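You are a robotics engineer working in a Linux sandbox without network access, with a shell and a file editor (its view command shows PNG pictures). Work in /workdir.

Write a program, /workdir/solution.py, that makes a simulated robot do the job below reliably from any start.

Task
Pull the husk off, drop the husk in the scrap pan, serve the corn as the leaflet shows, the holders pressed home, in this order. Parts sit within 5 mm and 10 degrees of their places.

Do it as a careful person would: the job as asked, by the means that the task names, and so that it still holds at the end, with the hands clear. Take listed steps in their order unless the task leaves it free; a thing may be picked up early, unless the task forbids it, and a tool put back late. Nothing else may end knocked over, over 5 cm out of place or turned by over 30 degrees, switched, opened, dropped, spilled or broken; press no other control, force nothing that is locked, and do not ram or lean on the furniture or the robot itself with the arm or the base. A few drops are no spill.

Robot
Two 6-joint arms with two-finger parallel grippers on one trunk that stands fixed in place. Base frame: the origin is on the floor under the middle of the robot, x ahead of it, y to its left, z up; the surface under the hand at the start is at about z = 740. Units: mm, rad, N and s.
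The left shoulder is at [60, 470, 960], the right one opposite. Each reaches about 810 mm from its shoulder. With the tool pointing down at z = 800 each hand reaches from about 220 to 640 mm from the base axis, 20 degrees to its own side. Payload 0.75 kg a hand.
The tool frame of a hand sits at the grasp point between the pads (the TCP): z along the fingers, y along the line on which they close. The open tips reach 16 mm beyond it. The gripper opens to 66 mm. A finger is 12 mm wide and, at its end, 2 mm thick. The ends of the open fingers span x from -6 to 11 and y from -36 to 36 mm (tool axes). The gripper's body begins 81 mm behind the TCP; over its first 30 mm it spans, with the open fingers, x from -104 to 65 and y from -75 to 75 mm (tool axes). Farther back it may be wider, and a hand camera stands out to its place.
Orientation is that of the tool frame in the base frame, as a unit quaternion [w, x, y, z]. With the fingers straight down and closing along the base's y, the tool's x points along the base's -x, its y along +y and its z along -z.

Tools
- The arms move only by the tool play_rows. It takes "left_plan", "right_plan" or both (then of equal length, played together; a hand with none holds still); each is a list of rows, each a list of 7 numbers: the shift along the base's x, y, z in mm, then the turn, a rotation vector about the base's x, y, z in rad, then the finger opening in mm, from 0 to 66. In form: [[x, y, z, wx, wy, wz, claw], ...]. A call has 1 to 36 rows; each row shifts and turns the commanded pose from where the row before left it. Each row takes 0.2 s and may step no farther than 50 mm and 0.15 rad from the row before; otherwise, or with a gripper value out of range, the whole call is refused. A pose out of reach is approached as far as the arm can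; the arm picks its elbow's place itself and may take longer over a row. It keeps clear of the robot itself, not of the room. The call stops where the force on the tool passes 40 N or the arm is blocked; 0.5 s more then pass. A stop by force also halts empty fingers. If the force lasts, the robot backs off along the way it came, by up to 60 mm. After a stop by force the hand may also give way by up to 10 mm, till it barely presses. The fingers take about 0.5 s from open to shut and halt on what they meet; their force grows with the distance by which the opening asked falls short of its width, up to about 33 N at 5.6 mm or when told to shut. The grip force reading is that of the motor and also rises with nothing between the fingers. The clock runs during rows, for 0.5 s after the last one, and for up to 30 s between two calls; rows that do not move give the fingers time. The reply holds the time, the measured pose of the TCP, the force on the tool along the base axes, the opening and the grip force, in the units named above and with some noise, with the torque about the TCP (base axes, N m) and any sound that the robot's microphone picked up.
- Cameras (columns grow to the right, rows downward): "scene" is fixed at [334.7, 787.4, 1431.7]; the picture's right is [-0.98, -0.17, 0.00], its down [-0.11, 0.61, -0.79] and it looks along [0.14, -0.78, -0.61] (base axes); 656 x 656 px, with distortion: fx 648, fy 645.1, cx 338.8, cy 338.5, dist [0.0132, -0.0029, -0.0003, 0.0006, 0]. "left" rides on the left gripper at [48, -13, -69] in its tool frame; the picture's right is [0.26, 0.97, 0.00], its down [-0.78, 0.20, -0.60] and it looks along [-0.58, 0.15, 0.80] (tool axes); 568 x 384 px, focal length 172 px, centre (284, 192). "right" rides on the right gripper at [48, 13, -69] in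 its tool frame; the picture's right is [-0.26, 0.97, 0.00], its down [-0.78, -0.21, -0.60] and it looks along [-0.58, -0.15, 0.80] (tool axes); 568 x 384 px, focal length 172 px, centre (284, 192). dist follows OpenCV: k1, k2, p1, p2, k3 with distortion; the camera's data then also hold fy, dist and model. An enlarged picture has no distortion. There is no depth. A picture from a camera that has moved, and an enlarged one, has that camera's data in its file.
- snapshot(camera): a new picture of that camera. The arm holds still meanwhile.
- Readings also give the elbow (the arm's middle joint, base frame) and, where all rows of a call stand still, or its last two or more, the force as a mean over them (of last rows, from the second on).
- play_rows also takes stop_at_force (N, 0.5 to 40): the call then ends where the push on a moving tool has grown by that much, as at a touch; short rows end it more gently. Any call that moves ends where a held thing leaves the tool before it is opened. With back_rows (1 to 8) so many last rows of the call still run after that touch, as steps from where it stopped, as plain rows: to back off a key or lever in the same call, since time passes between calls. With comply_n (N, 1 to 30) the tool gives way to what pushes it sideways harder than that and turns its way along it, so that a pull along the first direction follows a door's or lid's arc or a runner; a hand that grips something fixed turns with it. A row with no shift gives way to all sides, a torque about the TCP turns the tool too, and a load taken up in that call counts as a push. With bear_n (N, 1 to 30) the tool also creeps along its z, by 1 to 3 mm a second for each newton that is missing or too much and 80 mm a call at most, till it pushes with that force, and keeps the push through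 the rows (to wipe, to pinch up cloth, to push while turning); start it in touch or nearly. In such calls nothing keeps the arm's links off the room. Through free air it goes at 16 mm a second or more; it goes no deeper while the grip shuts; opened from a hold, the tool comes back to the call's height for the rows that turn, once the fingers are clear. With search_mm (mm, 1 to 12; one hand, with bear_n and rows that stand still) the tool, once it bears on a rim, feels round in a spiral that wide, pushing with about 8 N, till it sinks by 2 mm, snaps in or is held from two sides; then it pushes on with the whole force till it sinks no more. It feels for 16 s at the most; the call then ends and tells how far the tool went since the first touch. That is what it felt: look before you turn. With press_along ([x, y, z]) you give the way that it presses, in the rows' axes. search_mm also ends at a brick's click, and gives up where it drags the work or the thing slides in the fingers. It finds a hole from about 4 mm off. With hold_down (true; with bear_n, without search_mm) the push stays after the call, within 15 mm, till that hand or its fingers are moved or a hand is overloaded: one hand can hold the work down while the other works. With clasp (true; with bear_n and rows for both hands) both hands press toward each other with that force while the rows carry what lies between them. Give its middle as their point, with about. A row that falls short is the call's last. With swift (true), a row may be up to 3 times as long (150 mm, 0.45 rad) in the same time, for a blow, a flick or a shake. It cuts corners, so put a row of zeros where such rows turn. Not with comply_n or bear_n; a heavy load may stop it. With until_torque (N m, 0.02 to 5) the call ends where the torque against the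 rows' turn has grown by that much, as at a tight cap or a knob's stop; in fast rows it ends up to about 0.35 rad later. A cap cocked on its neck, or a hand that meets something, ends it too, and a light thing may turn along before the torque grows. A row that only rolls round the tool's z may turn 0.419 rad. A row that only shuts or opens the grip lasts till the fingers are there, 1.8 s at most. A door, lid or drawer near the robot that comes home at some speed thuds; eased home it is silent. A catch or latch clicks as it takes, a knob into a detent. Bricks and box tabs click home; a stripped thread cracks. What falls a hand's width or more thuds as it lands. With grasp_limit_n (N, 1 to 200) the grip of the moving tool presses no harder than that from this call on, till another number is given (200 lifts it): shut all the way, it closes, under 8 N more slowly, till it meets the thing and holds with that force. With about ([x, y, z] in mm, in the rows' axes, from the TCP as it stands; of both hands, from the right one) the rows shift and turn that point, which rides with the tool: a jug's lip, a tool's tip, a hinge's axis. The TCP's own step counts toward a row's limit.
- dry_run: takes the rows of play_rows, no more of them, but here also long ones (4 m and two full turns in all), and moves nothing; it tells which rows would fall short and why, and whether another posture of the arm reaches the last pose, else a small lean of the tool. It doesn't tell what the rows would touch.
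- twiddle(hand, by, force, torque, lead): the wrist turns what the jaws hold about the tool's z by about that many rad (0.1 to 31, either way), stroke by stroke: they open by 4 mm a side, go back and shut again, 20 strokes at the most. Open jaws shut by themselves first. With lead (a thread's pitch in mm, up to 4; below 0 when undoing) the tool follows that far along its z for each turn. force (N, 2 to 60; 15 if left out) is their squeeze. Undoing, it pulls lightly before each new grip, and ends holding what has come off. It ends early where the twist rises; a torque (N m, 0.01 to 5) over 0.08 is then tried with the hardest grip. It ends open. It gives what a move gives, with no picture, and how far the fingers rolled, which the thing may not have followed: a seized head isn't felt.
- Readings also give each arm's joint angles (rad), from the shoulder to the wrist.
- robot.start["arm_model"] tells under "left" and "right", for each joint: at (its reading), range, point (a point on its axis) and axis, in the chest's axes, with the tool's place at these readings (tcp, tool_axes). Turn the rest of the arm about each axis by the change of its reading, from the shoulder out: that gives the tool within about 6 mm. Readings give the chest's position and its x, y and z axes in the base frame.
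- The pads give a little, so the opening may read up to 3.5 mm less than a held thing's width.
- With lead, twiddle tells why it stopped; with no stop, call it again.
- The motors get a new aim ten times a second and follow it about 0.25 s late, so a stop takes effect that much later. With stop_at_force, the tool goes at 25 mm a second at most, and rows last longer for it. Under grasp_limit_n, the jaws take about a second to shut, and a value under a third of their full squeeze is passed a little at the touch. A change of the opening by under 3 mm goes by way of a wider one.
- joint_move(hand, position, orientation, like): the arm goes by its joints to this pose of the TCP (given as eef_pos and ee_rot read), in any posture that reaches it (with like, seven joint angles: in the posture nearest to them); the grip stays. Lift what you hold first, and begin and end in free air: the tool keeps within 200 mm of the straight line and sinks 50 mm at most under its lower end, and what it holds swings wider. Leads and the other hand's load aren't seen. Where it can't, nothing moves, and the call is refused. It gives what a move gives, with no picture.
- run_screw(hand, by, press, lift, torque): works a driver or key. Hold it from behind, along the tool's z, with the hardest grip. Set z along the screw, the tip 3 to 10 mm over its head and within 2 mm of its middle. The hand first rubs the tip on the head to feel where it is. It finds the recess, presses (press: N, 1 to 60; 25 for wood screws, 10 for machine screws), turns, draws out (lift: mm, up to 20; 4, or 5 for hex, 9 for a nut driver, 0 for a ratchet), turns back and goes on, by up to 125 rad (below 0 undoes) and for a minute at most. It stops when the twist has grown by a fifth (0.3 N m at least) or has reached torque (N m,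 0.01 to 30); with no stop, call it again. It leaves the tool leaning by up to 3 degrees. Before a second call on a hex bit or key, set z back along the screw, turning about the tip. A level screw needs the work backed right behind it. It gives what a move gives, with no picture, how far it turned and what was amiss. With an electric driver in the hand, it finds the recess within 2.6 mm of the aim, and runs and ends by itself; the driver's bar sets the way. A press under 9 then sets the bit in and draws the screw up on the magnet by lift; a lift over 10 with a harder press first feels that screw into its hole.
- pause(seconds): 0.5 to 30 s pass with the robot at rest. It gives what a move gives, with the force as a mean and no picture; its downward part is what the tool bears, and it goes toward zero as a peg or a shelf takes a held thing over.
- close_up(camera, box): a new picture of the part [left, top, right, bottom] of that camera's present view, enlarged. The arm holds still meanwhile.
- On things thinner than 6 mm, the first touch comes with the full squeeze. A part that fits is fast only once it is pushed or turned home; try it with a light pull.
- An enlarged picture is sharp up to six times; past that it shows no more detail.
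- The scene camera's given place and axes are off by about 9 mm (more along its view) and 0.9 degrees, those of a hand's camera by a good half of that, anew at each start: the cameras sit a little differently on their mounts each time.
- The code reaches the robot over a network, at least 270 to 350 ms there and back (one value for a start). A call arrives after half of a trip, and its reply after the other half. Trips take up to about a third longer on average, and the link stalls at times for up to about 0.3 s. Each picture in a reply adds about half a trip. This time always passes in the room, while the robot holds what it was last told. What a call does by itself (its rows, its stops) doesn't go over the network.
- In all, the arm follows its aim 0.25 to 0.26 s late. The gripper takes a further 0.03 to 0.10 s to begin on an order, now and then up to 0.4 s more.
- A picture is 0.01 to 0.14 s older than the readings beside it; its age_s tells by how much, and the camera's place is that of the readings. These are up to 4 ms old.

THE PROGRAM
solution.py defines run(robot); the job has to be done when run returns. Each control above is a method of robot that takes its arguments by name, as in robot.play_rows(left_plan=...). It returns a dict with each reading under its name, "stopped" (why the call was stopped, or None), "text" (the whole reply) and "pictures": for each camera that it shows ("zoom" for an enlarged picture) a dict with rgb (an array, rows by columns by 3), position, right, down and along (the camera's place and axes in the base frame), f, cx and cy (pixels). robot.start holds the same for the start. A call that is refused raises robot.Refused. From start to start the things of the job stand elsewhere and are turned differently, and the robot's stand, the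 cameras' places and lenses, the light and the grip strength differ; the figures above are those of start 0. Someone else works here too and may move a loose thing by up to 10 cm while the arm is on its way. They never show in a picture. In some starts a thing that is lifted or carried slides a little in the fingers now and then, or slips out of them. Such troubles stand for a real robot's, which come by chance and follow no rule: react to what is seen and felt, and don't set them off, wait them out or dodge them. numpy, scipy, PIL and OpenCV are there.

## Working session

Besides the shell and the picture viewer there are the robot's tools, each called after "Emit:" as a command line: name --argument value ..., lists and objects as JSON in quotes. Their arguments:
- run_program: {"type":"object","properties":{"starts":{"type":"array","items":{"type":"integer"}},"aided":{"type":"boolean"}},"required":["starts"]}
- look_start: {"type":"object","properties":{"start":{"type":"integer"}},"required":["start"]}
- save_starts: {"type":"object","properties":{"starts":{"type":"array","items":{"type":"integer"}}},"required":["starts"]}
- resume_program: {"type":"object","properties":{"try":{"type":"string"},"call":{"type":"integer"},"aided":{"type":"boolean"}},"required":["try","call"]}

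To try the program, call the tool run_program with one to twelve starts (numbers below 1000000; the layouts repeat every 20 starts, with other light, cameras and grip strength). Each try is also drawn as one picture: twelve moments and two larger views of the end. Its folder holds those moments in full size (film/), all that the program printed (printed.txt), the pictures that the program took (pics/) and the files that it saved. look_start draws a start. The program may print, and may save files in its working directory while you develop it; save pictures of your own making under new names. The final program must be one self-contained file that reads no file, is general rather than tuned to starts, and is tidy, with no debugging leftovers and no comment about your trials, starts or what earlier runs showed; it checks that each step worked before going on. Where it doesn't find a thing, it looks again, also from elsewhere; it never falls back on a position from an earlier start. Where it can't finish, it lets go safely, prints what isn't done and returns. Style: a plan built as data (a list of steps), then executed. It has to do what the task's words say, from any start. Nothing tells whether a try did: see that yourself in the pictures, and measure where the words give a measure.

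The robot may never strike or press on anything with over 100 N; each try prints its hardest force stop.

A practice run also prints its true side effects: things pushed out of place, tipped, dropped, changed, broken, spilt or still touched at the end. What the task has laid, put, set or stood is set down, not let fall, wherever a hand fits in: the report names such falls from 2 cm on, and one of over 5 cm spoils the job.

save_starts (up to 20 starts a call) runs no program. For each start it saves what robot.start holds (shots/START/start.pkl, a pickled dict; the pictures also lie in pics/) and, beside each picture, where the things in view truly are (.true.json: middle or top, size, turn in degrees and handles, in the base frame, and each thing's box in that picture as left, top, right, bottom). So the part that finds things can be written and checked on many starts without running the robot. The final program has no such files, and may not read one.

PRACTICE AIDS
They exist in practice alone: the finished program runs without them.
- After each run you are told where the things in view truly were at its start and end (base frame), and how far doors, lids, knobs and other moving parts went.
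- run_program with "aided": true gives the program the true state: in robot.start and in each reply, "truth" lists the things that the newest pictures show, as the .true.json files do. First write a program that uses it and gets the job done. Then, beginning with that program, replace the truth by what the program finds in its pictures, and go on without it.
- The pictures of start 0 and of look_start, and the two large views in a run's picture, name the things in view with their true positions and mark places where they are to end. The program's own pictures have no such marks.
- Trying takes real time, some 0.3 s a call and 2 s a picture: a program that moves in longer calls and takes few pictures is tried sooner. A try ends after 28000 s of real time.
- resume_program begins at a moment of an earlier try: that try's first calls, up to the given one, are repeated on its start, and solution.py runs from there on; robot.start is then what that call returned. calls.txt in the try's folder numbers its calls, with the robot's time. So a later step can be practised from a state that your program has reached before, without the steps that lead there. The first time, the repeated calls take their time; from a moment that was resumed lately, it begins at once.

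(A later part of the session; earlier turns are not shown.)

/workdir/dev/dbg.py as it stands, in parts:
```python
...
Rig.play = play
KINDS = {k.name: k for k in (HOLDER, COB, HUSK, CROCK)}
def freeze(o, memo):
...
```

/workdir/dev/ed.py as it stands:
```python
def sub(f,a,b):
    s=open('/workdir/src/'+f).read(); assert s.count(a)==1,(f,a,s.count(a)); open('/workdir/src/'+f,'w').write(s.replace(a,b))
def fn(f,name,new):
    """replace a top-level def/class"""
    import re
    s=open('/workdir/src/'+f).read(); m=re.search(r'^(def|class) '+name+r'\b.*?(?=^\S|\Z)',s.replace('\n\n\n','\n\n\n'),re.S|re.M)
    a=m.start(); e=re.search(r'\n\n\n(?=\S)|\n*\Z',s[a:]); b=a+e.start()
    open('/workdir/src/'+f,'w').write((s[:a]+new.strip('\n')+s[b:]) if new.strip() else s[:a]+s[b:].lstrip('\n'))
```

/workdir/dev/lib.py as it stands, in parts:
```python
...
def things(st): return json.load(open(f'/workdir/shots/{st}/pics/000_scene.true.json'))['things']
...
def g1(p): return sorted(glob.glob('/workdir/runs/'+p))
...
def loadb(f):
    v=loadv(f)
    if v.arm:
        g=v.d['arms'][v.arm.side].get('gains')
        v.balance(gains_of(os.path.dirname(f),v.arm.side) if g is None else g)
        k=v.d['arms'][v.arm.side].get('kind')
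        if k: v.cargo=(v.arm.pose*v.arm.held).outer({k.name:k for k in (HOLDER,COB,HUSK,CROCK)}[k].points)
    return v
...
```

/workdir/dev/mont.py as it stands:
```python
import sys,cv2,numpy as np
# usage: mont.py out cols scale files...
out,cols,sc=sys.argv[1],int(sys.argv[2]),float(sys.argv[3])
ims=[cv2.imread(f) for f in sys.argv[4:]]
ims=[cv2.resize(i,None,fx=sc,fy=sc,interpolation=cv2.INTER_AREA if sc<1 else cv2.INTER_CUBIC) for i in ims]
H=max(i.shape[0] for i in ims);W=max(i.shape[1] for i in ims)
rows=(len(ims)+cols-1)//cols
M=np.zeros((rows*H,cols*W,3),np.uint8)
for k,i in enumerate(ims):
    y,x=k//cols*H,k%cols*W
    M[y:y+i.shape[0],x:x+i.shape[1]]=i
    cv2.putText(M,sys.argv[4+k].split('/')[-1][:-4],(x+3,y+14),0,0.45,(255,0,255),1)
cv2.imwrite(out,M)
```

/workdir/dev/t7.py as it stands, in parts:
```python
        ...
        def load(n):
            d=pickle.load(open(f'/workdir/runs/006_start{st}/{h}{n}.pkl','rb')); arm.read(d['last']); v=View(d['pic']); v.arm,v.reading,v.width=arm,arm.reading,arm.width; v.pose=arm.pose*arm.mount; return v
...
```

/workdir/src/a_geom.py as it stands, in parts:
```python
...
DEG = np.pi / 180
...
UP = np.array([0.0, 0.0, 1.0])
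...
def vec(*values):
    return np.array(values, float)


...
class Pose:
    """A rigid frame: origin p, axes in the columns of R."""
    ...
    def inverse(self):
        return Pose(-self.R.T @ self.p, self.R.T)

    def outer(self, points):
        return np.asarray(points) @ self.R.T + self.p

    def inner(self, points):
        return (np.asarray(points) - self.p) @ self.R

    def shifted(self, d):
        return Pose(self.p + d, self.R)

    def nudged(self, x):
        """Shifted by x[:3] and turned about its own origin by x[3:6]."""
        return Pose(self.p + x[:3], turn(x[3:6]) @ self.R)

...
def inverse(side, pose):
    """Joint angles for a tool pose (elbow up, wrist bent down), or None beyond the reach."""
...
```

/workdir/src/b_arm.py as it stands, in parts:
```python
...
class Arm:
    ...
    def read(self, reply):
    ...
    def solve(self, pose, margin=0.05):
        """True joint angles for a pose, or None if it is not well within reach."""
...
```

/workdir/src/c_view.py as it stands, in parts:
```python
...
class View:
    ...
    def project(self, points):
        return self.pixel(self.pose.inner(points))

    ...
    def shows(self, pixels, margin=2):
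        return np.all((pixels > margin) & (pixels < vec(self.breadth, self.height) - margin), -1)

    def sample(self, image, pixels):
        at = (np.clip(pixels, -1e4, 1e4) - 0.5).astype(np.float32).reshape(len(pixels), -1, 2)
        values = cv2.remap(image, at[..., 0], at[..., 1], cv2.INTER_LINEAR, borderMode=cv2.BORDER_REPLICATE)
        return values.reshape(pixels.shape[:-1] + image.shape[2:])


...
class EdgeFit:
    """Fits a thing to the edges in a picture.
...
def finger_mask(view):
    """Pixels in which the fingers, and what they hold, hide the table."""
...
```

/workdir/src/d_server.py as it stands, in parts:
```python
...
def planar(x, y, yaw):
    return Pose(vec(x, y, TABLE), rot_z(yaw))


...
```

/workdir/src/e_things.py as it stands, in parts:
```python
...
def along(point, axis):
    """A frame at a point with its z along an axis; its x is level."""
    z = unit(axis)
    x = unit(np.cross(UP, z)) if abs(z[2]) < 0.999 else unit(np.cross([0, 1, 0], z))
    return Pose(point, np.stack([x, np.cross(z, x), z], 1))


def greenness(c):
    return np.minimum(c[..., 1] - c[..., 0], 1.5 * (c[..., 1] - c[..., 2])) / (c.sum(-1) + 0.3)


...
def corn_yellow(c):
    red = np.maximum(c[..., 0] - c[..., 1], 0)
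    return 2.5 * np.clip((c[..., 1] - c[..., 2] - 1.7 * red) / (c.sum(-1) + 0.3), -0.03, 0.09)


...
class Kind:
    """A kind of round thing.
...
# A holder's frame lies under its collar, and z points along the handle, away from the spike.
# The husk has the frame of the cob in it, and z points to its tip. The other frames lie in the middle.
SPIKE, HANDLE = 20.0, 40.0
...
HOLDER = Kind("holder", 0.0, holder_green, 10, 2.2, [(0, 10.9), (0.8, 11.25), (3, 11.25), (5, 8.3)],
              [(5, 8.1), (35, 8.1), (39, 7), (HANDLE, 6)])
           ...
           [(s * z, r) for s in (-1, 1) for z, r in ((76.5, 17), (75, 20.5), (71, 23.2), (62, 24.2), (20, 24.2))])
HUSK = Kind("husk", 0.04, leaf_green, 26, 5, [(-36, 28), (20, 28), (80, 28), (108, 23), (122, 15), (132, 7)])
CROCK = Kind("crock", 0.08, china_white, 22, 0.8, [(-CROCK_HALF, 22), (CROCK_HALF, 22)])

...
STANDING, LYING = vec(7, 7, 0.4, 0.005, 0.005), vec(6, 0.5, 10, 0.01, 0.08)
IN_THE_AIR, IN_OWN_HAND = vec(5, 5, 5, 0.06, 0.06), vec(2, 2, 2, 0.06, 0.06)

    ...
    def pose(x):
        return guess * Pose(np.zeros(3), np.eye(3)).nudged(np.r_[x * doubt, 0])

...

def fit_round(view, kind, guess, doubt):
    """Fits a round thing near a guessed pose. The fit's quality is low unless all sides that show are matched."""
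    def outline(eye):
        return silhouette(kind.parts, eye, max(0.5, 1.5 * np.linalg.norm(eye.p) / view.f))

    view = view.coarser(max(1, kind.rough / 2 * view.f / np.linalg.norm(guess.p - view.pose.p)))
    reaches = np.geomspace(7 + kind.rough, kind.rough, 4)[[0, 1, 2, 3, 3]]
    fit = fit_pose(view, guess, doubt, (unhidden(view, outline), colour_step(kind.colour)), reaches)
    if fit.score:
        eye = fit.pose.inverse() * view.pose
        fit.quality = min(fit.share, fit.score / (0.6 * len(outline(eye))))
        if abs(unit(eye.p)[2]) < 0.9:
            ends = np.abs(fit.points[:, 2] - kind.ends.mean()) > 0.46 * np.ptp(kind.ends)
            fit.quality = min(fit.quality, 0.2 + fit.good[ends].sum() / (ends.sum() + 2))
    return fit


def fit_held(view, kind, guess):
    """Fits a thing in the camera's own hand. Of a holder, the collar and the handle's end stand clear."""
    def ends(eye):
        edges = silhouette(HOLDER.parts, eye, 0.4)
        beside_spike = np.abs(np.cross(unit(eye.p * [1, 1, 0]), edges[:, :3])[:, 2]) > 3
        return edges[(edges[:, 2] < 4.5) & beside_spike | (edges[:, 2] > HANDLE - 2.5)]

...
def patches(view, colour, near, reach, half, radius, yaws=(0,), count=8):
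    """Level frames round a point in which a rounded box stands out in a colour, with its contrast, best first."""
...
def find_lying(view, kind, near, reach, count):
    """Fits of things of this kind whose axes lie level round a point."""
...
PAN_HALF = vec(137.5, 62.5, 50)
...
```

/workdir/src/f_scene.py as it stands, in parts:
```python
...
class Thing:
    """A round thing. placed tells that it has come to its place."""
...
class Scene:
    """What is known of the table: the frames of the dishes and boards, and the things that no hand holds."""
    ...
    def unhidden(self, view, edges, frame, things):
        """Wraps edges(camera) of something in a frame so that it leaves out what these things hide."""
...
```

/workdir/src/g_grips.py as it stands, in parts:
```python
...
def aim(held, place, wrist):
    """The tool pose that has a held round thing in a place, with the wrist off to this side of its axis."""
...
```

```bash
cd /workdir; cat > dev/t44.py <<'E'
exec(open('/workdir/dev/lib.py').read())
import re
np.set_printoptions(precision=3)
def ear_truth(st):
    T=things(st%20); h=[t for t in T if t['name']=='husk'][0]; c=min((t for t in T if 'trimmed' in t['name']),key=lambda t:np.linalg.norm(np.array(t['centre'])-h['centre']))
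    return along(np.array(c['centre']),np.array(h['centre'])-c['centre'])
def pics():
    seen=set()
    for f in g1('*/v*_left_survey_left.png')[::-1]:
        run=os.path.dirname(f); st=int(run.split('start')[-1])
        if st in seen: continue
        seen.add(st); n=int(f.split('/v')[-1][:3])
        yield st,f
        for g in glob.glob(run+'/v%03d_left_see.png'%(n+1)): yield st,g
if __name__=='__main__':
  for st,f in pics():
    v=loadb(f); E=ear_truth(st); x,z=np.meshgrid(np.arange(-12,13,2),np.arange(-72,100,2))
    P=E.outer(np.stack([x,0*x+20,z],-1)); c=v.sample(v.image,v.project(P)); ok=v.shows(v.project(P))
    g=greenness(c); y=corn_yellow(c); B=v.sample(v.image,v.project(E.outer(np.stack([x*.3-37,0*x-26,z],-1))))
    pc=lambda a:np.percentile(a,[10,50,90]) if a.size else 0
    print(st,f.split('_')[-1][:4],'corn',pc(g[(z<-42)&ok]),pc(y[(z<-42)&ok]),'leaf',pc(g[(z>-30)&ok]),pc(y[(z>-30)&ok]),'wood',np.median(greenness(B)).round(3))
E
python3 dev/t44.py | grep left
```

```text
58 left corn [-0.019 -0.013 -0.008] [0.082 0.13  0.175] leaf [0.002 0.012 0.022] [0.157 0.195 0.22 ] wood -0.03
51 left corn [-0.026 -0.021 -0.016] [0.121 0.153 0.197] leaf [0.001 0.011 0.02 ] [0.176 0.208 0.225] wood -0.03
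47 left corn [-0.015 -0.008 -0.003] [0.089 0.122 0.156] leaf [0.005 0.015 0.023] [0.156 0.193 0.214] wood -0.029
42 left corn [-0.015 -0.007 -0.   ] [0.11  0.151 0.193] leaf [0.002 0.012 0.022] [0.15  0.184 0.213] wood -0.031
41 left corn [-0.02  -0.01  -0.001] [0.135 0.17  0.22 ] leaf [-0.001  0.01   0.02 ] [0.151 0.194 0.224] wood -0.033
40 left corn [-0.025 -0.018 -0.008] [0.098 0.129 0.162] leaf [0.    0.009 0.02 ] [0.163 0.204 0.225] wood -0.032
2 left corn [-0.009 -0.001  0.005] [0.093 0.151 0.191] leaf [0.004 0.012 0.02 ] [0.142 0.181 0.22 ] wood -0.033
11 left corn [-0.028 -0.025 -0.02 ] [0.13  0.171 0.209] leaf [0.002 0.011 0.021] [0.183 0.201 0.225] wood -0.033
1 left corn [-0.025 -0.02  -0.016] [0.105 0.122 0.159] leaf [0.    0.011 0.022] [0.171 0.206 0.225] wood -0.026
0 left corn [-0.012 -0.004  0.001] [0.08  0.115 0.15 ] leaf [0.004 0.012 0.021] [0.151 0.188 0.209] wood -0.031
```

```bash
cd /workdir; python3 - <<'E'
exec(open('/workdir/dev/ed.py').read())
sub('e_things.py','''HUSK = Kind("husk", 0.04, leaf_green, 26, 5, [(-36, 28), (20, 28), (80, 28), (108, 23), (122, 15), (132, 7)])
''','''LEAVES = [(-36, 28), (20, 28), (80, 28), (108, 23), (122, 15), (132, 7)]
HUSK = Kind("husk", 0.04, leaf_green, 26, 5, LEAVES)
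EAR = Kind("ear", 0.24, corn_yellow, 26, 5, LEAVES, [(-76.5, 17), (-75, 20.5), (-71, 23.2), (-62, 24.2), (-30, 24.2)])
''')
sub('e_things.py','''# The husk has the frame of the cob in it, and z points to its tip. The other frames lie in the middle.''',
'''# An ear is a cob in its husk. Ear and husk have the frame of that cob, and z points to the husk's tip.
# The other frames lie in the middle.''')
sub('e_things.py','''IN_THE_AIR, IN_OWN_HAND = vec(5, 5, 5, 0.06, 0.06)''','''IN_THE_AIR, IN_OWN_HAND = vec(1.5, 1.5, 4, 0.05, 0.04)''')
sub('e_things.py','''            fit.quality = min(fit.quality, 0.2 + fit.good[ends].sum() / (ends.sum() + 2))
    return fit
''','''            fit.quality = min(fit.quality, 0.2 + fit.good[ends].sum() / (ends.sum() + 2))
        if kind is EAR and top_green(view, fit.pose, -30, 70) < top_green(view, fit.pose, -70, -42) + 0.006:
            fit.quality = fit.score = 0.0
    return fit
''')
sub('e_things.py','''def fit_round(view''','''def top_green(view, pose, first, last):
    """How green the top of a lying thing is along this stretch."""
    x, z = np.meshgrid(np.arange(-12, 13, 3), np.arange(first, last, 3))
    return np.median(greenness(view.sample(view.image, view.project(pose.outer(np.stack([x, 0 * x + 21, z], -1))))))


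def fit_round(view''')
E
sed -i 's/for k in (HOLDER, COB, HUSK, CROCK)}/for k in (HOLDER, COB, HUSK, CROCK, EAR)}/' dev/dbg.py; sed -i 's/(HOLDER,COB,HUSK,CROCK)/(HOLDER,COB,HUSK,CROCK,EAR)/g' dev/lib.py
cat > dev/t45.py <<'E'
__name__='x'
exec(open('/workdir/dev/t44.py').read())
np.set_printoptions(precision=1)
for st,f in pics():
    v=loadb(f); E=ear_truth(st)
    fits=sorted(find_lying(v,EAR,vec(440,290,778) if 'survey' in f else E.p+[20,30,0],220 if 'survey' in f else 120,4),key=lambda f:-f.quality)
    s='%d %s %s err %s ang %.1f'%(st,f.split('_')[-2][:3]+f[-7:-4],[round(float(x.quality),2) for x in fits[:3]],fits[0].pose.p-E.p,np.arccos(fits[0].pose.R[:,2]@E.R[:,2])/DEG)
    for g in glob.glob(os.path.dirname(f)+'/v%03d_right_see.png'%(int(f.split('/v')[-1][:3])+1)):
        v=loadb(g); L=v.arms['left']; G_=L.pose*L.held; fit=fit_round(v,EAR,G_,IN_THE_AIR); s+=' | right q%.2f %s'%(fit.quality,fit.pose.p-G_.p)
        if v.truth: s+=' true %s'%(min((np.array(t['centre']) for t in v.truth if 'trimmed' in t['name']),key=lambda p:np.linalg.norm(p-G_.p))-G_.p)
    print(s)
E
python3 dev/t45.py
```

```text
58 sureft [0.59, 0.0, 0.0] err [-4.9  0.8  0. ] ang 0.8
58 lefsee [0.8, 0.19, 0.0] err [-1.6  0.1  0.1] ang 0.3 | right q0.87 [1.3 1.1 1.2] true [ 2.9 -2.3 -0. ]
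51 sureft [0.7, 0.44, 0.0] err [ 3.8 -3.5 -0. ] ang 1.5
51 lefsee [0.85, 0.2, 0.0] err [ 2.6 -3.9 -0. ] ang 1.4 | right q0.85 [-0.1 -3.4  0.3] true [-2.9  0.6 -0.4]
47 sureft [0.55, 0.0, 0.0] err [-0.8 -5.3 -0. ] ang 0.6
47 lefsee [0.7, 0.26, 0.25] err [ 2.  -2.7  0.1] ang 0.2 | right q0.86 [ 0.2 -0.1  1.3] true [-1.7  1.   0.2]
42 sureft [0.62, 0.46, 0.39] err [-4.4  3.5  0. ] ang 0.9
42 lefsee [0.86, 0.33, 0.0] err [-3.2  6.8  0.2] ang 1.1
41 sureft [0.66, 0.5, 0.41] err [-7.2 -1.7 -0. ] ang 0.3
41 lefsee [0.82, 0.2, 0.0] err [-5.1 -2.6 -0. ] ang 0.4 | right q0.87 [2.  3.9 1.8] true [ 4.6  3.7 -0.7]
40 sureft [0.64, 0.44, 0.0] err [ 0.7 -0.5  0.1] ang 0.1
40 lefsee [0.81, 0.19, 0.0] err [ 1.6 -0.9  0.1] ang 0.2 | right q0.83 [-1.4 -0.2  1.2] true [-1.9 -1.3 -0.6]
2 sureft [0.7, 0.66, 0.48] err [151.4  16.2  -0. ] ang 177.3
2 lefsee [0.75, 0.25, 0.22] err [-3.4  4.2 -0. ] ang 0.9 | right q0.83 [1.2 0.3 1.4] true [ 2.8 -6.8  0.4]
11 sureft [0.7, 0.39, 0.0] err [ 3.8 -2.7  0. ] ang 1.7
11 lefsee [0.73, 0.19, 0.0] err [ 6.  -4.2  0. ] ang 1.6 | right q0.85 [-0.3 -3.5  0.1] true [-5.4  1.4 -0. ]
1 sureft [0.73, 0.0, 0.0] err [-7.2 -2.2  0. ] ang 0.3
1 lefsee [0.74, 0.22, 0.0] err [-4.9 -3.7  0. ] ang 0.6 | right q0.86 [3.8 2.7 1.5] true [ 5.9  2.5 -0.3]
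0 sureft [0.47, 0.45, 0.39] err [ 1.8 -1.5  0. ] ang 0.7
0 lefsee [0.82, 0.24, 0.0] err [3.2 0.1 0. ] ang 0.1 | right q0.86 [0.8 1.  0.9] true [-1.9  1.4 -0.9]
```

```bash
cd /workdir; python3 - <<'E'
exec(open('/workdir/dev/ed.py').read())
sub('e_things.py','''top_green(view, fit.pose, -30, 70) < top_green(view, fit.pose, -70, -42) + 0.006:''','''top_green(view, fit.pose, -30, 70) < max(0.004, top_green(view, fit.pose, -70, -42) + 0.005):''')
E
cat >> dev/t45.py <<'E'
    if 'survey' in f:
        v=loadb(f); print('      ',[round(1000*top_green(v,along(np.array(t['centre']),E.R[:,2]),-30,70)) for t in things(st%20) if 'trimmed' in t['name']], round(1000*top_green(v,E,-70,-42)))
E
python3 dev/t45.py | grep -v lefsee
```

```text
58 sureft [0.59, 0.0, 0.0] err [-4.9  0.8  0. ] ang 0.8
       [11, -16, -19, -22] -11
51 sureft [0.7, 0.0, 0.0] err [ 3.8 -3.5 -0. ] ang 1.5
       [9, -21, -23, -24] -21
47 sureft [0.55, 0.0, 0.0] err [-0.8 -5.3 -0. ] ang 0.6
       [13, -13, -16, -19] -9
42 sureft [0.62, 0.0, 0.0] err [-4.4  3.5  0. ] ang 0.9
       [11, -12, -18, -22] -8
41 sureft [0.66, 0.0, 0.0] err [-7.2 -1.7 -0. ] ang 0.3
       [10, -23, -27, -30] -10
40 sureft [0.64, 0.0, 0.0] err [ 0.7 -0.5  0.1] ang 0.1
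       [8, -21, -24, -25] -18
2 sureft [0.66, 0.0, 0.0] err [-5.2  4.1  0. ] ang 1.2
       [11, 0, -7, -26] 0
11 sureft [0.7, 0.0, 0.0] err [ 3.8 -2.7  0. ] ang 1.7
       [10, -22, -25, -29] -25
1 sureft [0.73, 0.0, 0.0] err [-7.2 -2.2  0. ] ang 0.3
       [10, -25, -28, -30] -19
0 sureft [0.47, 0.0, 0.0] err [ 1.8 -1.5  0. ] ang 0.7
       [11, -8, -12, -13] -2
```

```bash
cd /workdir; grep -h "collar\|TEXT\|=====.*press" runs/021_start{40,47,51}/log.txt | cut -c1-90; sed -n '/press the holders of cob 4/,$p' runs/021_start40/log.txt | grep "push\|depth\|hole" | cut -c1-130
```

```text
[114s #52] TEXT heard: pop
[213s #101] ===== press the holders of cob 1 home
[308s #152] TEXT heard: snap, snap
[324s #163] collar 0.53 [ 2.  0. 74.]
[324s #164] collar 0.5 [ -0.9   0.1 -75.7]
[351s #180] ===== press the holders of cob 2 home
[456s #231] TEXT heard: snap, snap
[473s #242] collar 0.53 [ 1.9  0.  74.4]
[473s #243] collar 0.52 [ -0.2   0.1 -75.9]
[511s #261] ===== press the holders of cob 3 home
[613s #316] TEXT heard: snap
[615s #317] TEXT heard: snap
[632s #328] collar 0.53 [-0.4  0.  74.8]
[632s #329] collar 0.53 [ -1.4   0.  -75.2]
[673s #349] ===== press the holders of cob 4 home
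[829s #438] TEXT heard: snap, snap
[846s #449] collar 0.53 [ 3.1  0.  76.2]
[846s #450] collar 0.53 [  2.1   0.1 -73.9]
[105s #47] TEXT heard: pop
[185s #84] ===== press the holders of cob 1 home
[380s #216] TEXT heard: snap, snap
[397s #227] collar 0.56 [ 1.   0.  76.4]
[397s #228] collar 0.53 [  0.7   0.1 -75.4]
[433s #245] ===== press the holders of cob 2 home
[104s #47] TEXT heard: pop
[216s #111] ===== press the holders of cob 1 home
[312s #166] TEXT heard: snap
[314s #167] TEXT heard: snap
[330s #178] collar 0.52 [ 0.7  0.  75.5]
[330s #179] collar 0.53 [ -1.    0.  -75.5]
[366s #196] ===== press the holders of cob 2 home
[749s #376] hole left [ 0.6 -1.1  0. ]
[757s #383] hole right [1.4 0.3 0. ]
[768s #390] push 20.5/0:22.4[-0.7 -1.5]F2.7 20.5/0:20.8[-0.7  0.3]F-4.6
[770s #391] push 18.0/1:19.8[-0.9 -1.8]F4.2 18.0/1:17.9[-1.4 -0.3]F-4.9
[771s #392] push 14.5/2:18.1[ 0.2 -1.6]F6.7 14.5/2:16.3[-0.5 -1.7]F-6.6
[771s #393] depth left 0 -0.8
[771s #394] depth right 0 6.1
[774s #395] push 17.5/4:18.0[ 0.3 -1.2]F-0.6 11.5/4:14.8[ 1.2 -0.6]F-8.6
[775s #396] push 20.0/4:18.8[-0.2  0.3]F-2.3 9.0/4:9.1[-1.4 -0.1]F-5.4
[777s #397] push 20.0/0:19.4[-0.   0.6]F2.5 9.0/0:8.8[-1.6  0.1]F-4.3
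[778s #399] hole left [ 0.1 -0.1  0. ]
[788s #406] push 19.8/0:21.5[1.9 3.1]F4.2
[790s #407] push 17.3/1:18.8[0.7 2.9]F4.5
[792s #408] push 13.8/2:16.3[1.2 2.9]F5.6
[792s #409] depth left 2 -0.3
[794s #411] hole left [ 0.4 -0.7  0. ]
[804s #418] push 16.4/0:18.5[ 1.6 -1.4]F3.3
[805s #419] push 13.9/1:16.0[ 0.1 -1.9]F4.3
[807s #420] push 10.4/2:14.3[ 1.3 -1.9]F7.1
[807s #421] depth left -2 -0.4
[809s #423] hole left [ 0.8 -0.   0. ]
[819s #430] push 15.6/0:16.7[0.9 4.3]F4.0
[821s #431] push 13.1/1:14.8[0.9 3.5]F6.2
[822s #432] push 9.6/2:10.6[-0.7  1.7]F5.5
[822s #433] depth left 3.8 4.1
[824s #434] push 11.0/2:9.9[-2.8  2.9]F-3.5 11.0/2:12.4[ 1.  -0.1]F2.7
[826s #435] push 9.4/2:9.1[-0.7  3.6]F6.4 6.6/2:12.1[0.1 0. ]F-7.9
[827s #436] push 8.0/5:8.3[0.6 4.2]F10.0 2.0/5:5.8[0.1 1.7]F-10.2
[829s #437] push 5.4/8:7.0[2.2 5. ]F11.3 -1.4/8:4.7[2.  1.2]F-12.6
[830s #438] push 3.8/12:3.4[2.5 6.6]F15.7 -3.8/12:-2.6[1.5 2. ]F-14.0
[832s #439] push 3.6/6:2.2[0.  4.4]F0.2 -3.6/6:-1.2[-0.9  0.8]F-0.4
[833s #440] push 3.8/0:2.8[-0.8  3.4]F-4.2 -3.8/0:-2.0[-1.9  0. ]F-3.0
[835s #441] push 3.7/0:3.0[-0.9  3. ]F3.5 -3.7/0:-2.4[-1.4 -0.2]F-0.9
```

```bash
cd /workdir; cat > dev/t46.py <<'E'
exec(open('/workdir/dev/lib.py').read())
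np.set_printoptions(precision=1)
for f in g1('02[01]_start*/v*_line_up.pkl'):
    v=loadb(f); A=v.arm
    if not v.truth: continue
    H=A.pose*A.held; mid=H.outer([0,0,10])
    t=min((t for t in v.truth if 'holder' in t['name']),key=lambda t:np.linalg.norm(np.array(t['centre'])-mid))
    c=min((t for t in v.truth if 'trimmed' in t['name']),key=lambda t:abs(t['centre'][0]-mid[0])+abs(t['centre'][1])*.3)
    sc=Scene(); sc.server=v.server; sc.things=[Thing(KINDS[k],Pose(p,R)) for k,p,R,_ in v.d['things']]
    known,spread=v.server,vec(3,3,0.01,4,0.004,0.004)
    def pose(x):
        x=x*spread; return known.nudged(vec(x[0],x[1],x[3],x[4],x[5],x[2]))
    th=Thing(HOLDER,H)
    edges=sc.unhidden(v,unhidden(v,visible_server_edges),known,sc.things+[th])
    fit=EdgeFit(v,lambda x:pose(x).inverse()*v.pose,np.zeros(6),[(edges,server_response)],(5,3,2,1.2,0.8))
    hole=known.inner(mid-45*H.R[:,2]); 
    print(f[14:36],'est-true',mid-t['centre'],'tilt',t.get('tilt'),round(np.arccos(H.R[2,2])/DEG),'cobz',c['centre'][2],c.get('tilt'),'| server dz %.1f share %.2f n %d'%((pose(fit.x).outer(hole)-known.outer(hole))[2],fit.share,fit.score))
E
python3 dev/t46.py
```

```text
020_start11/v033_left_ est-true [ 2.6 -2.5  1.4] tilt 89 90 cobz 770.0 90 | server dz 1.3 share 0.33 n 27
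020_start11/v035_right est-true [-1.7 -4.1 -0.8] tilt 90 89 cobz 770.0 90 | server dz 0.8 share 0.53 n 85
020_start11/v039_right est-true [-1.9 -3.6 -0.9] tilt 91 90 cobz 770.0 90 | server dz 0.9 share 0.54 n 80
020_start11/v042_right est-true [-2.3 -3.3 -0.4] tilt 92 90 cobz 770.0 90 | server dz 1.1 share 0.50 n 74
021_start40/v033_left_ est-true [ 0.6  1.5 -0.8] tilt 90 90 cobz 771.0 90 | server dz 1.7 share 0.68 n 101
021_start40/v035_right est-true [ 1.3  1.2 -0.9] tilt 90 90 cobz 771.0 90 | server dz 1.5 share 0.52 n 68
021_start40/v051_left_ est-true [ 1.   0.9 -0.1] tilt 90 90 cobz 771.0 90 | server dz 1.5 share 0.52 n 79
021_start40/v053_right est-true [ 1.3  2.2 -0.4] tilt 91 90 cobz 771.0 90 | server dz 1.5 share 0.46 n 70
021_start40/v069_left_ est-true [0.8 1.9 0.3] tilt 89 90 cobz 770.0 90 | server dz 1.5 share 0.58 n 73
021_start40/v071_right est-true [ 0.9  2.2 -1.1] tilt 91 90 cobz 770.0 90 | server dz 1.4 share 0.51 n 72
021_start40/v087_left_ est-true [ 0.3  1.5 -0.2] tilt 91 90 cobz 770.0 90 | server dz 2.0 share 0.54 n 41
021_start40/v089_right est-true [ 1.2  2.5 -1.2] tilt 91 90 cobz 770.0 90 | server dz 1.7 share 0.42 n 39
021_start40/v093_left_ est-true [0.8 1.9 0.2] tilt 90 90 cobz 771.0 90 | server dz 2.8 share 0.52 n 38
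021_start40/v096_left_ est-true [0.5 1.5 0.7] tilt 89 90 cobz 771.0 90 | server dz 2.0 share 0.59 n 40
021_start40/v099_left_ est-true [0.9 1.4 1.1] tilt 89 90 cobz 770.0 90 | server dz 2.4 share 0.67 n 48
021_start47/v030_left_ est-true [ 1.8 -0.9  1.2] tilt 90 90 cobz 770.0 90 | server dz 1.6 share 0.53 n 53
021_start47/v032_right est-true [ 0.9 -0.8 -0.9] tilt 92 90 cobz 770.0 90 | server dz 1.3 share 0.53 n 67
021_start47/v036_right est-true [ 1.  -0.9 -0.6] tilt 92 90 cobz 770.0 90 | server dz 1.6 share 0.55 n 67
021_start47/v039_right est-true [ 0.2 -0.9 -0.4] tilt 92 90 cobz 770.0 90 | server dz 1.6 share 0.56 n 70
021_start47/v042_right est-true [ 0.8 -0.5 -0.6] tilt 92 90 cobz 770.0 90 | server dz 1.3 share 0.55 n 74
021_start47/v045_right est-true [ 1.4 -1.6 -1.2] tilt 92 90 cobz 770.0 90 | server dz 1.7 share 0.57 n 63
021_start47/v048_right est-true [ 1.  -1.1 -0.5] tilt 92 90 cobz 770.0 90 | server dz 1.4 share 0.55 n 66
021_start47/v051_right est-true [ 0.5 -1.  -0.5] tilt 91 90 cobz 770.0 90 | server dz 1.5 share 0.54 n 60
021_start51/v035_left_ est-true [ 0.2 -0.8  1. ] tilt 89 90 cobz 770.0 90 | server dz 2.2 share 0.56 n 48
021_start51/v037_right est-true [-2.6 -2.  -0.6] tilt 90 90 cobz 770.0 90 | server dz 0.9 share 0.62 n 85
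021_start51/v053_left_ est-true [-0.4 -2.  -0.1] tilt 88 90 cobz 771.0 90 | server dz 1.6 share 0.49 n 73
021_start51/v055_right est-true [-3.8 -3.  -0.1] tilt 92 90 cobz 771.0 90 | server dz 1.8 share 0.50 n 65
```

```bash
cd /workdir; sed -n '/press the holders of cob 1/,/lay cob 2/p' runs/021_start47/log.txt | grep "push\|depth\|hole\|likeness" | cut -c7-130 | head -48; python3 dev/mont.py dev/m1.png 3 0.85 runs/021_start47/v0{31,35,38,41,47,50}*.png
```

```text
#118] hole left [-0.6 -1.1  0. ]
#125] hole right [0.  1.1 0. ]
#132] push 20.5/0:20.4[ 0.6 -0.1]F3.7 20.5/0:20.8[1.9 0.5]F-3.6
#133] push 18.0/1:17.2[0.1 0.2]F4.7 18.0/1:20.7[2.1 0.4]F-3.6
#134] push 14.5/2:14.9[0.3 0.2]F8.2 14.5/2:20.2[2.5 0.2]F-7.6
#135] likeness 0.96 1.2
#135] depth left 0 7.2
#136] likeness 0.92 -0.9
#136] depth right 0 -0.4
#137] push 11.5/4:10.7[-1.4  0.3]F7.5 17.5/4:19.2[0.1 0.7]F-2.0
#138] push 9.0/4:9.7[-1.5  0.4]F7.9 20.0/4:20.2[-1.2  0.5]F0.6
#139] push 9.0/0:8.5[-0.4  0.2]F3.9 20.0/0:21.2[-0.9  0.2]F-2.7
#141] hole right [-2.5  0.2  0. ]
#148] push 20.9/0:22.2[0.7 0.8]F-2.7
#149] push 18.4/1:22.3[1.7 0.8]F-3.6
#150] push 14.9/2:21.8[2.9 2.5]F-4.4
#151] likeness 0.92 -1.5
#151] depth right 2 -2.1
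#153] hole right [3.2 0.8 0. ]
#160] push 21.5/0:22.4[ 2.9 -2.5]F-2.4
#161] push 19.0/1:22.3[ 1.8 -2.5]F-0.1
#162] push 15.5/2:22.1[ 2.7 -2.4]F-5.0
#163] likeness 0.93 0.0
#163] depth right -2 -0.6
#165] hole right [-0.6  0.1  0. ]
#172] push 21.8/0:22.4[3.2 4.6]F-1.9
#173] push 19.3/1:22.7[2.7 3.8]F0.5
#174] push 15.8/2:22.4[3.4 4.4]F-5.6
#175] likeness 0.93 -0.6
#175] depth right 3.8 -1.1
#177] hole right [0.2 0.4 0. ]
#184] push 21.9/0:24.6[ 1.4 -4.1]F-2.7
#185] push 19.4/1:21.9[ 1.3 -3.9]F-4.6
#186] push 15.9/2:21.7[ 1.3 -3.9]F-8.7
#187] likeness 0.94 -0.6
#187] depth right -3.8 0.0
#189] hole right [-0.1 -1.1  0. ]
#196] push 22.3/0:24.0[0.5 0.7]F-3.4
#197] push 19.8/1:22.7[0.7 0.4]F-5.4
#198] push 16.3/2:22.5[0.9 0.3]F-7.9
#199] likeness 0.89 -0.3
#199] depth right 1 -0.4
#201] hole right [0.4 0.1 0. ]
#208] push 22.4/0:23.7[ 0.8 -1.1]F-3.1
#209] push 19.9/1:19.5[ 0.6 -1.4]F-4.1
#210] push 16.4/2:17.2[ 0.2 -1.3]F-4.9
#211] likeness 0.88 -0.3
#211] depth right -1 5.0
```

View /workdir/dev/m1.png

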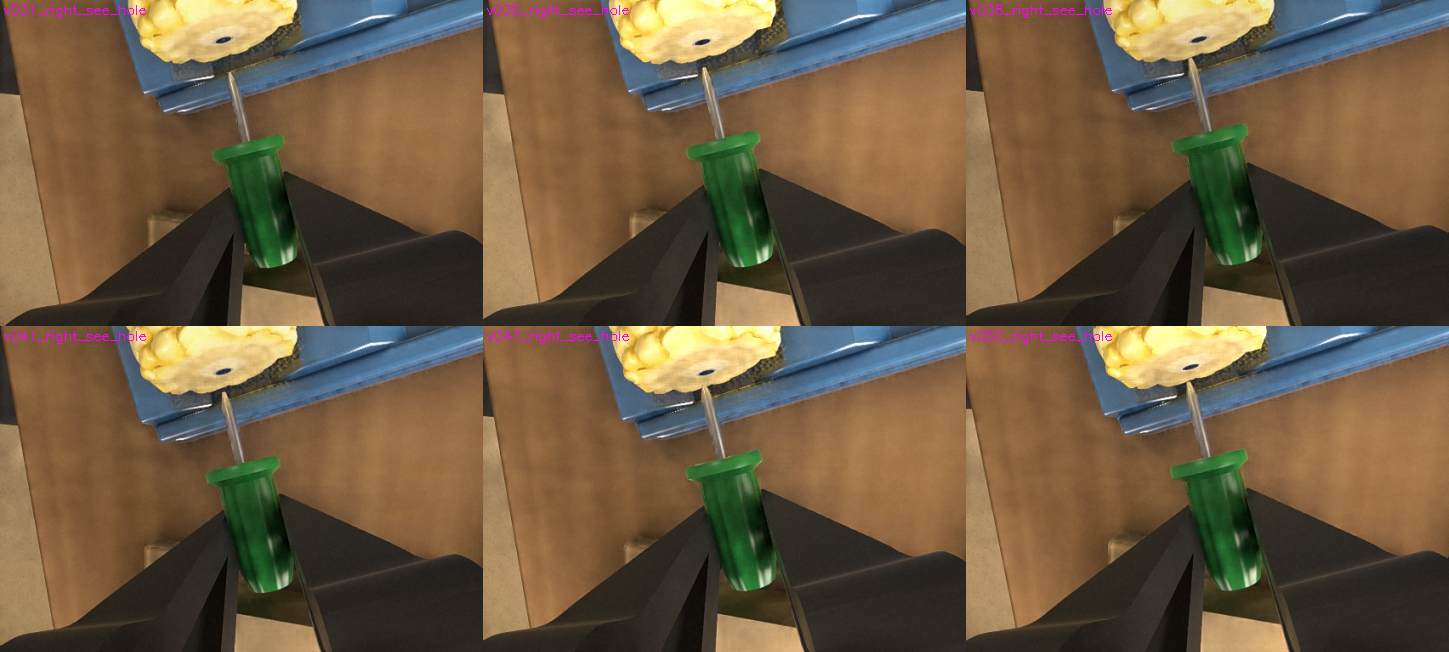

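```bash
cd /workdir; cat > dev/t47.py <<'E'
exec(open('/workdir/dev/lib.py').read())
np.set_printoptions(precision=1)
print([ (t['name'],t.get('size'),t.get('centre'),t.get('yaw')) for t in things(11) if 'board' in t['name'] or 'crock' in t['name'] or 'holder' in t['name']][:5])
print(sorted({t['name'] for s in range(20) for t in things(s)}))
for f in g1('021_start*/v*_drop_husk.png')+g1('021_start41/v02[0-7]*.png')+g1('021_start41/v013*.png'):
    v=loadb(f); st=int(f.split('start')[1][:2]); t=[t for t in things(st%20) if 'pan' in t['name']][0]; c=np.array(t.get('centre',t.get('inside_top')) or t['top'])
    rim=vec(*c[:2],790)
    print(f[18:45],[(fr.p[:2]-c[:2],round(float(k),3)) for fr,k in patches(v,tin_grey,rim,200,PAN_HALF[:2],15,np.arange(44,137,2)*DEG,2)])
E
python3 dev/t47.py
```

```text
[('butter crock', [44.0, 44.0, 36.0], [375.0, -388.0, 770.0], -87.0), ('corn holder', [22.0, 22.0, 60.0], [341.0, -187.0, 786.0], -87.0), ('corn holder', [22.0, 22.0, 60.0], [343.0, -233.0, 786.0], -87.0), ('corn holder', [22.0, 22.0, 60.0], [345.0, -279.0, 786.0], -87.0), ('corn holder', [22.0, 22.0, 60.0], [348.0, -325.0, 786.0], -87.0)]
['butter crock', 'corn holder', 'corn server', 'husk', 'scrap pan inside', 'trimmed cob']
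start40/v019_right_drop_hus [(array([4.5, 0. ]), 0.077), (array([-129.5,   13.4]), 0.041)]
start41/v019_right_drop_hus [(array([-151.8,    4.5]), 0.036), (array([ -4.5, -35.7]), 0.027)]
start47/v018_right_drop_hus [(array([4.5, 0. ]), 0.069), (array([-151.8,   -8.9]), 0.036)]
start51/v019_right_drop_hus [(array([-4.5, -8.9]), 0.046), (array([-133.9,   84.8]), 0.036)]
start58/v019_right_drop_hus [(array([4.5, 4.5]), 0.068), (array([-133.9,    4.5]), 0.038)]
start41/v020_right_<genexpr [(array([0. , 8.9]), 0.038), (array([93.8, -4.5]), 0.017)]
start41/v021_right_<genexpr [(array([-116.1,  151.8]), 0.03), (array([169.6,  80.4]), 0.018)]
start41/v022_right_<genexpr [(array([4.5, 0. ]), 0.043)]
start41/v023_right_<genexpr [(array([160.7, 107.1]), 0.028), (array([ -22.3, -129.5]), 0.022)]
start41/v024_left_<genexpr> [(array([-98.2, 174.1]), 0.028), (array([ 49.1, 183. ]), 0.016)]
start41/v025_left_<genexpr> []
start41/v026_left_<genexpr> []
start41/v027_left_<genexpr> []
start41/v013_right_survey_r [(array([-4.5, -4.5]), 0.069), (array([-151.8,    0. ]), 0.034)]
```

```bash
cd /workdir; cat > dev/t47.py <<'E'
exec(open('/workdir/dev/lib.py').read())
np.set_printoptions(precision=2)
v=loadb(g1('021_start41/v019*.png')[0]); A=v.arm; A.offset=A.offset*0
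pan=planar(525,-285,90*DEG); rim=pan.outer([(x,y,50) for x in np.linspace(-145,145,20) for y in (-70,-55,55,70)]+[(x,y,50) for x in (-145,-130,130,145) for y in np.linspace(-60,60,10)])
base=aim(A.held,along(pan.outer([-62,0,44]),pan.R[:,0]),UP); out=[]
for dx in (-75,-110,-140,-170):
  for dy in (0,-40,-80,-120):
    for dz in (115,150,190):
        P=base.shifted(vec(dx,dy,dz)); v.pose=P*A.mount; v.cargo=(P*A.held).outer(HUSK.points); px=v.project(rim)
        s=np.mean(v.shows(px)&(v.sample(finger_mask(v).astype(np.uint8),px[None])[0]==0)); out.append((round(s,2),dx,dy,dz,A.solve(P) is not None))
print([o for o in out if o[1:4]==(-75,0,115)]); print(*sorted(out)[::-1][:14],sep='\n')
E
python3 dev/t47.py; grep -o "holder board[^;]*" -r runs/*/printed.txt | head -2; cat start0/pics/000_scene.true.json 2>/dev/null | head -c 300; python3 - <<'E'
import pickle,glob
for f in sorted(glob.glob('/workdir/runs/021_start40/v*.pkl'))[::-1]:
    t=[t for t in pickle.load(open(f,'rb'))['truth'] if 'board' in t['name']]
    if t: print(t); break
E
```

```text
[(np.float64(0.31), -75, 0, 115, True)]
(np.float64(0.59), -140, -40, 190, True)
(np.float64(0.57), -140, -80, 190, True)
(np.float64(0.57), -170, -40, 190, True)
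(np.float64(0.53), -170, -80, 190, True)
(np.float64(0.52), -140, 0, 190, True)
(np.float64(0.52), -140, -120, 190, True)
(np.float64(0.52), -170, 0, 190, True)
(np.float64(0.51), -140, 0, 150, True)
(np.float64(0.5), -170, -120, 190, True)
(np.float64(0.49), -140, -120, 115, True)
(np.float64(0.48), -140, -120, 150, True)
(np.float64(0.48), -170, 0, 150, True)
(np.float64(0.47), -170, -120, 115, True)
(np.float64(0.46), -170, -120, 150, True)
[{'name': 'holder board', 'centre': [380.0, -288.0, 758.0], 'size': [270.0, 120.0, 36.0], 'yaw': -94.0, 'tilt': 0, 'foot_top_z': [740.0, 776.0]}]
```

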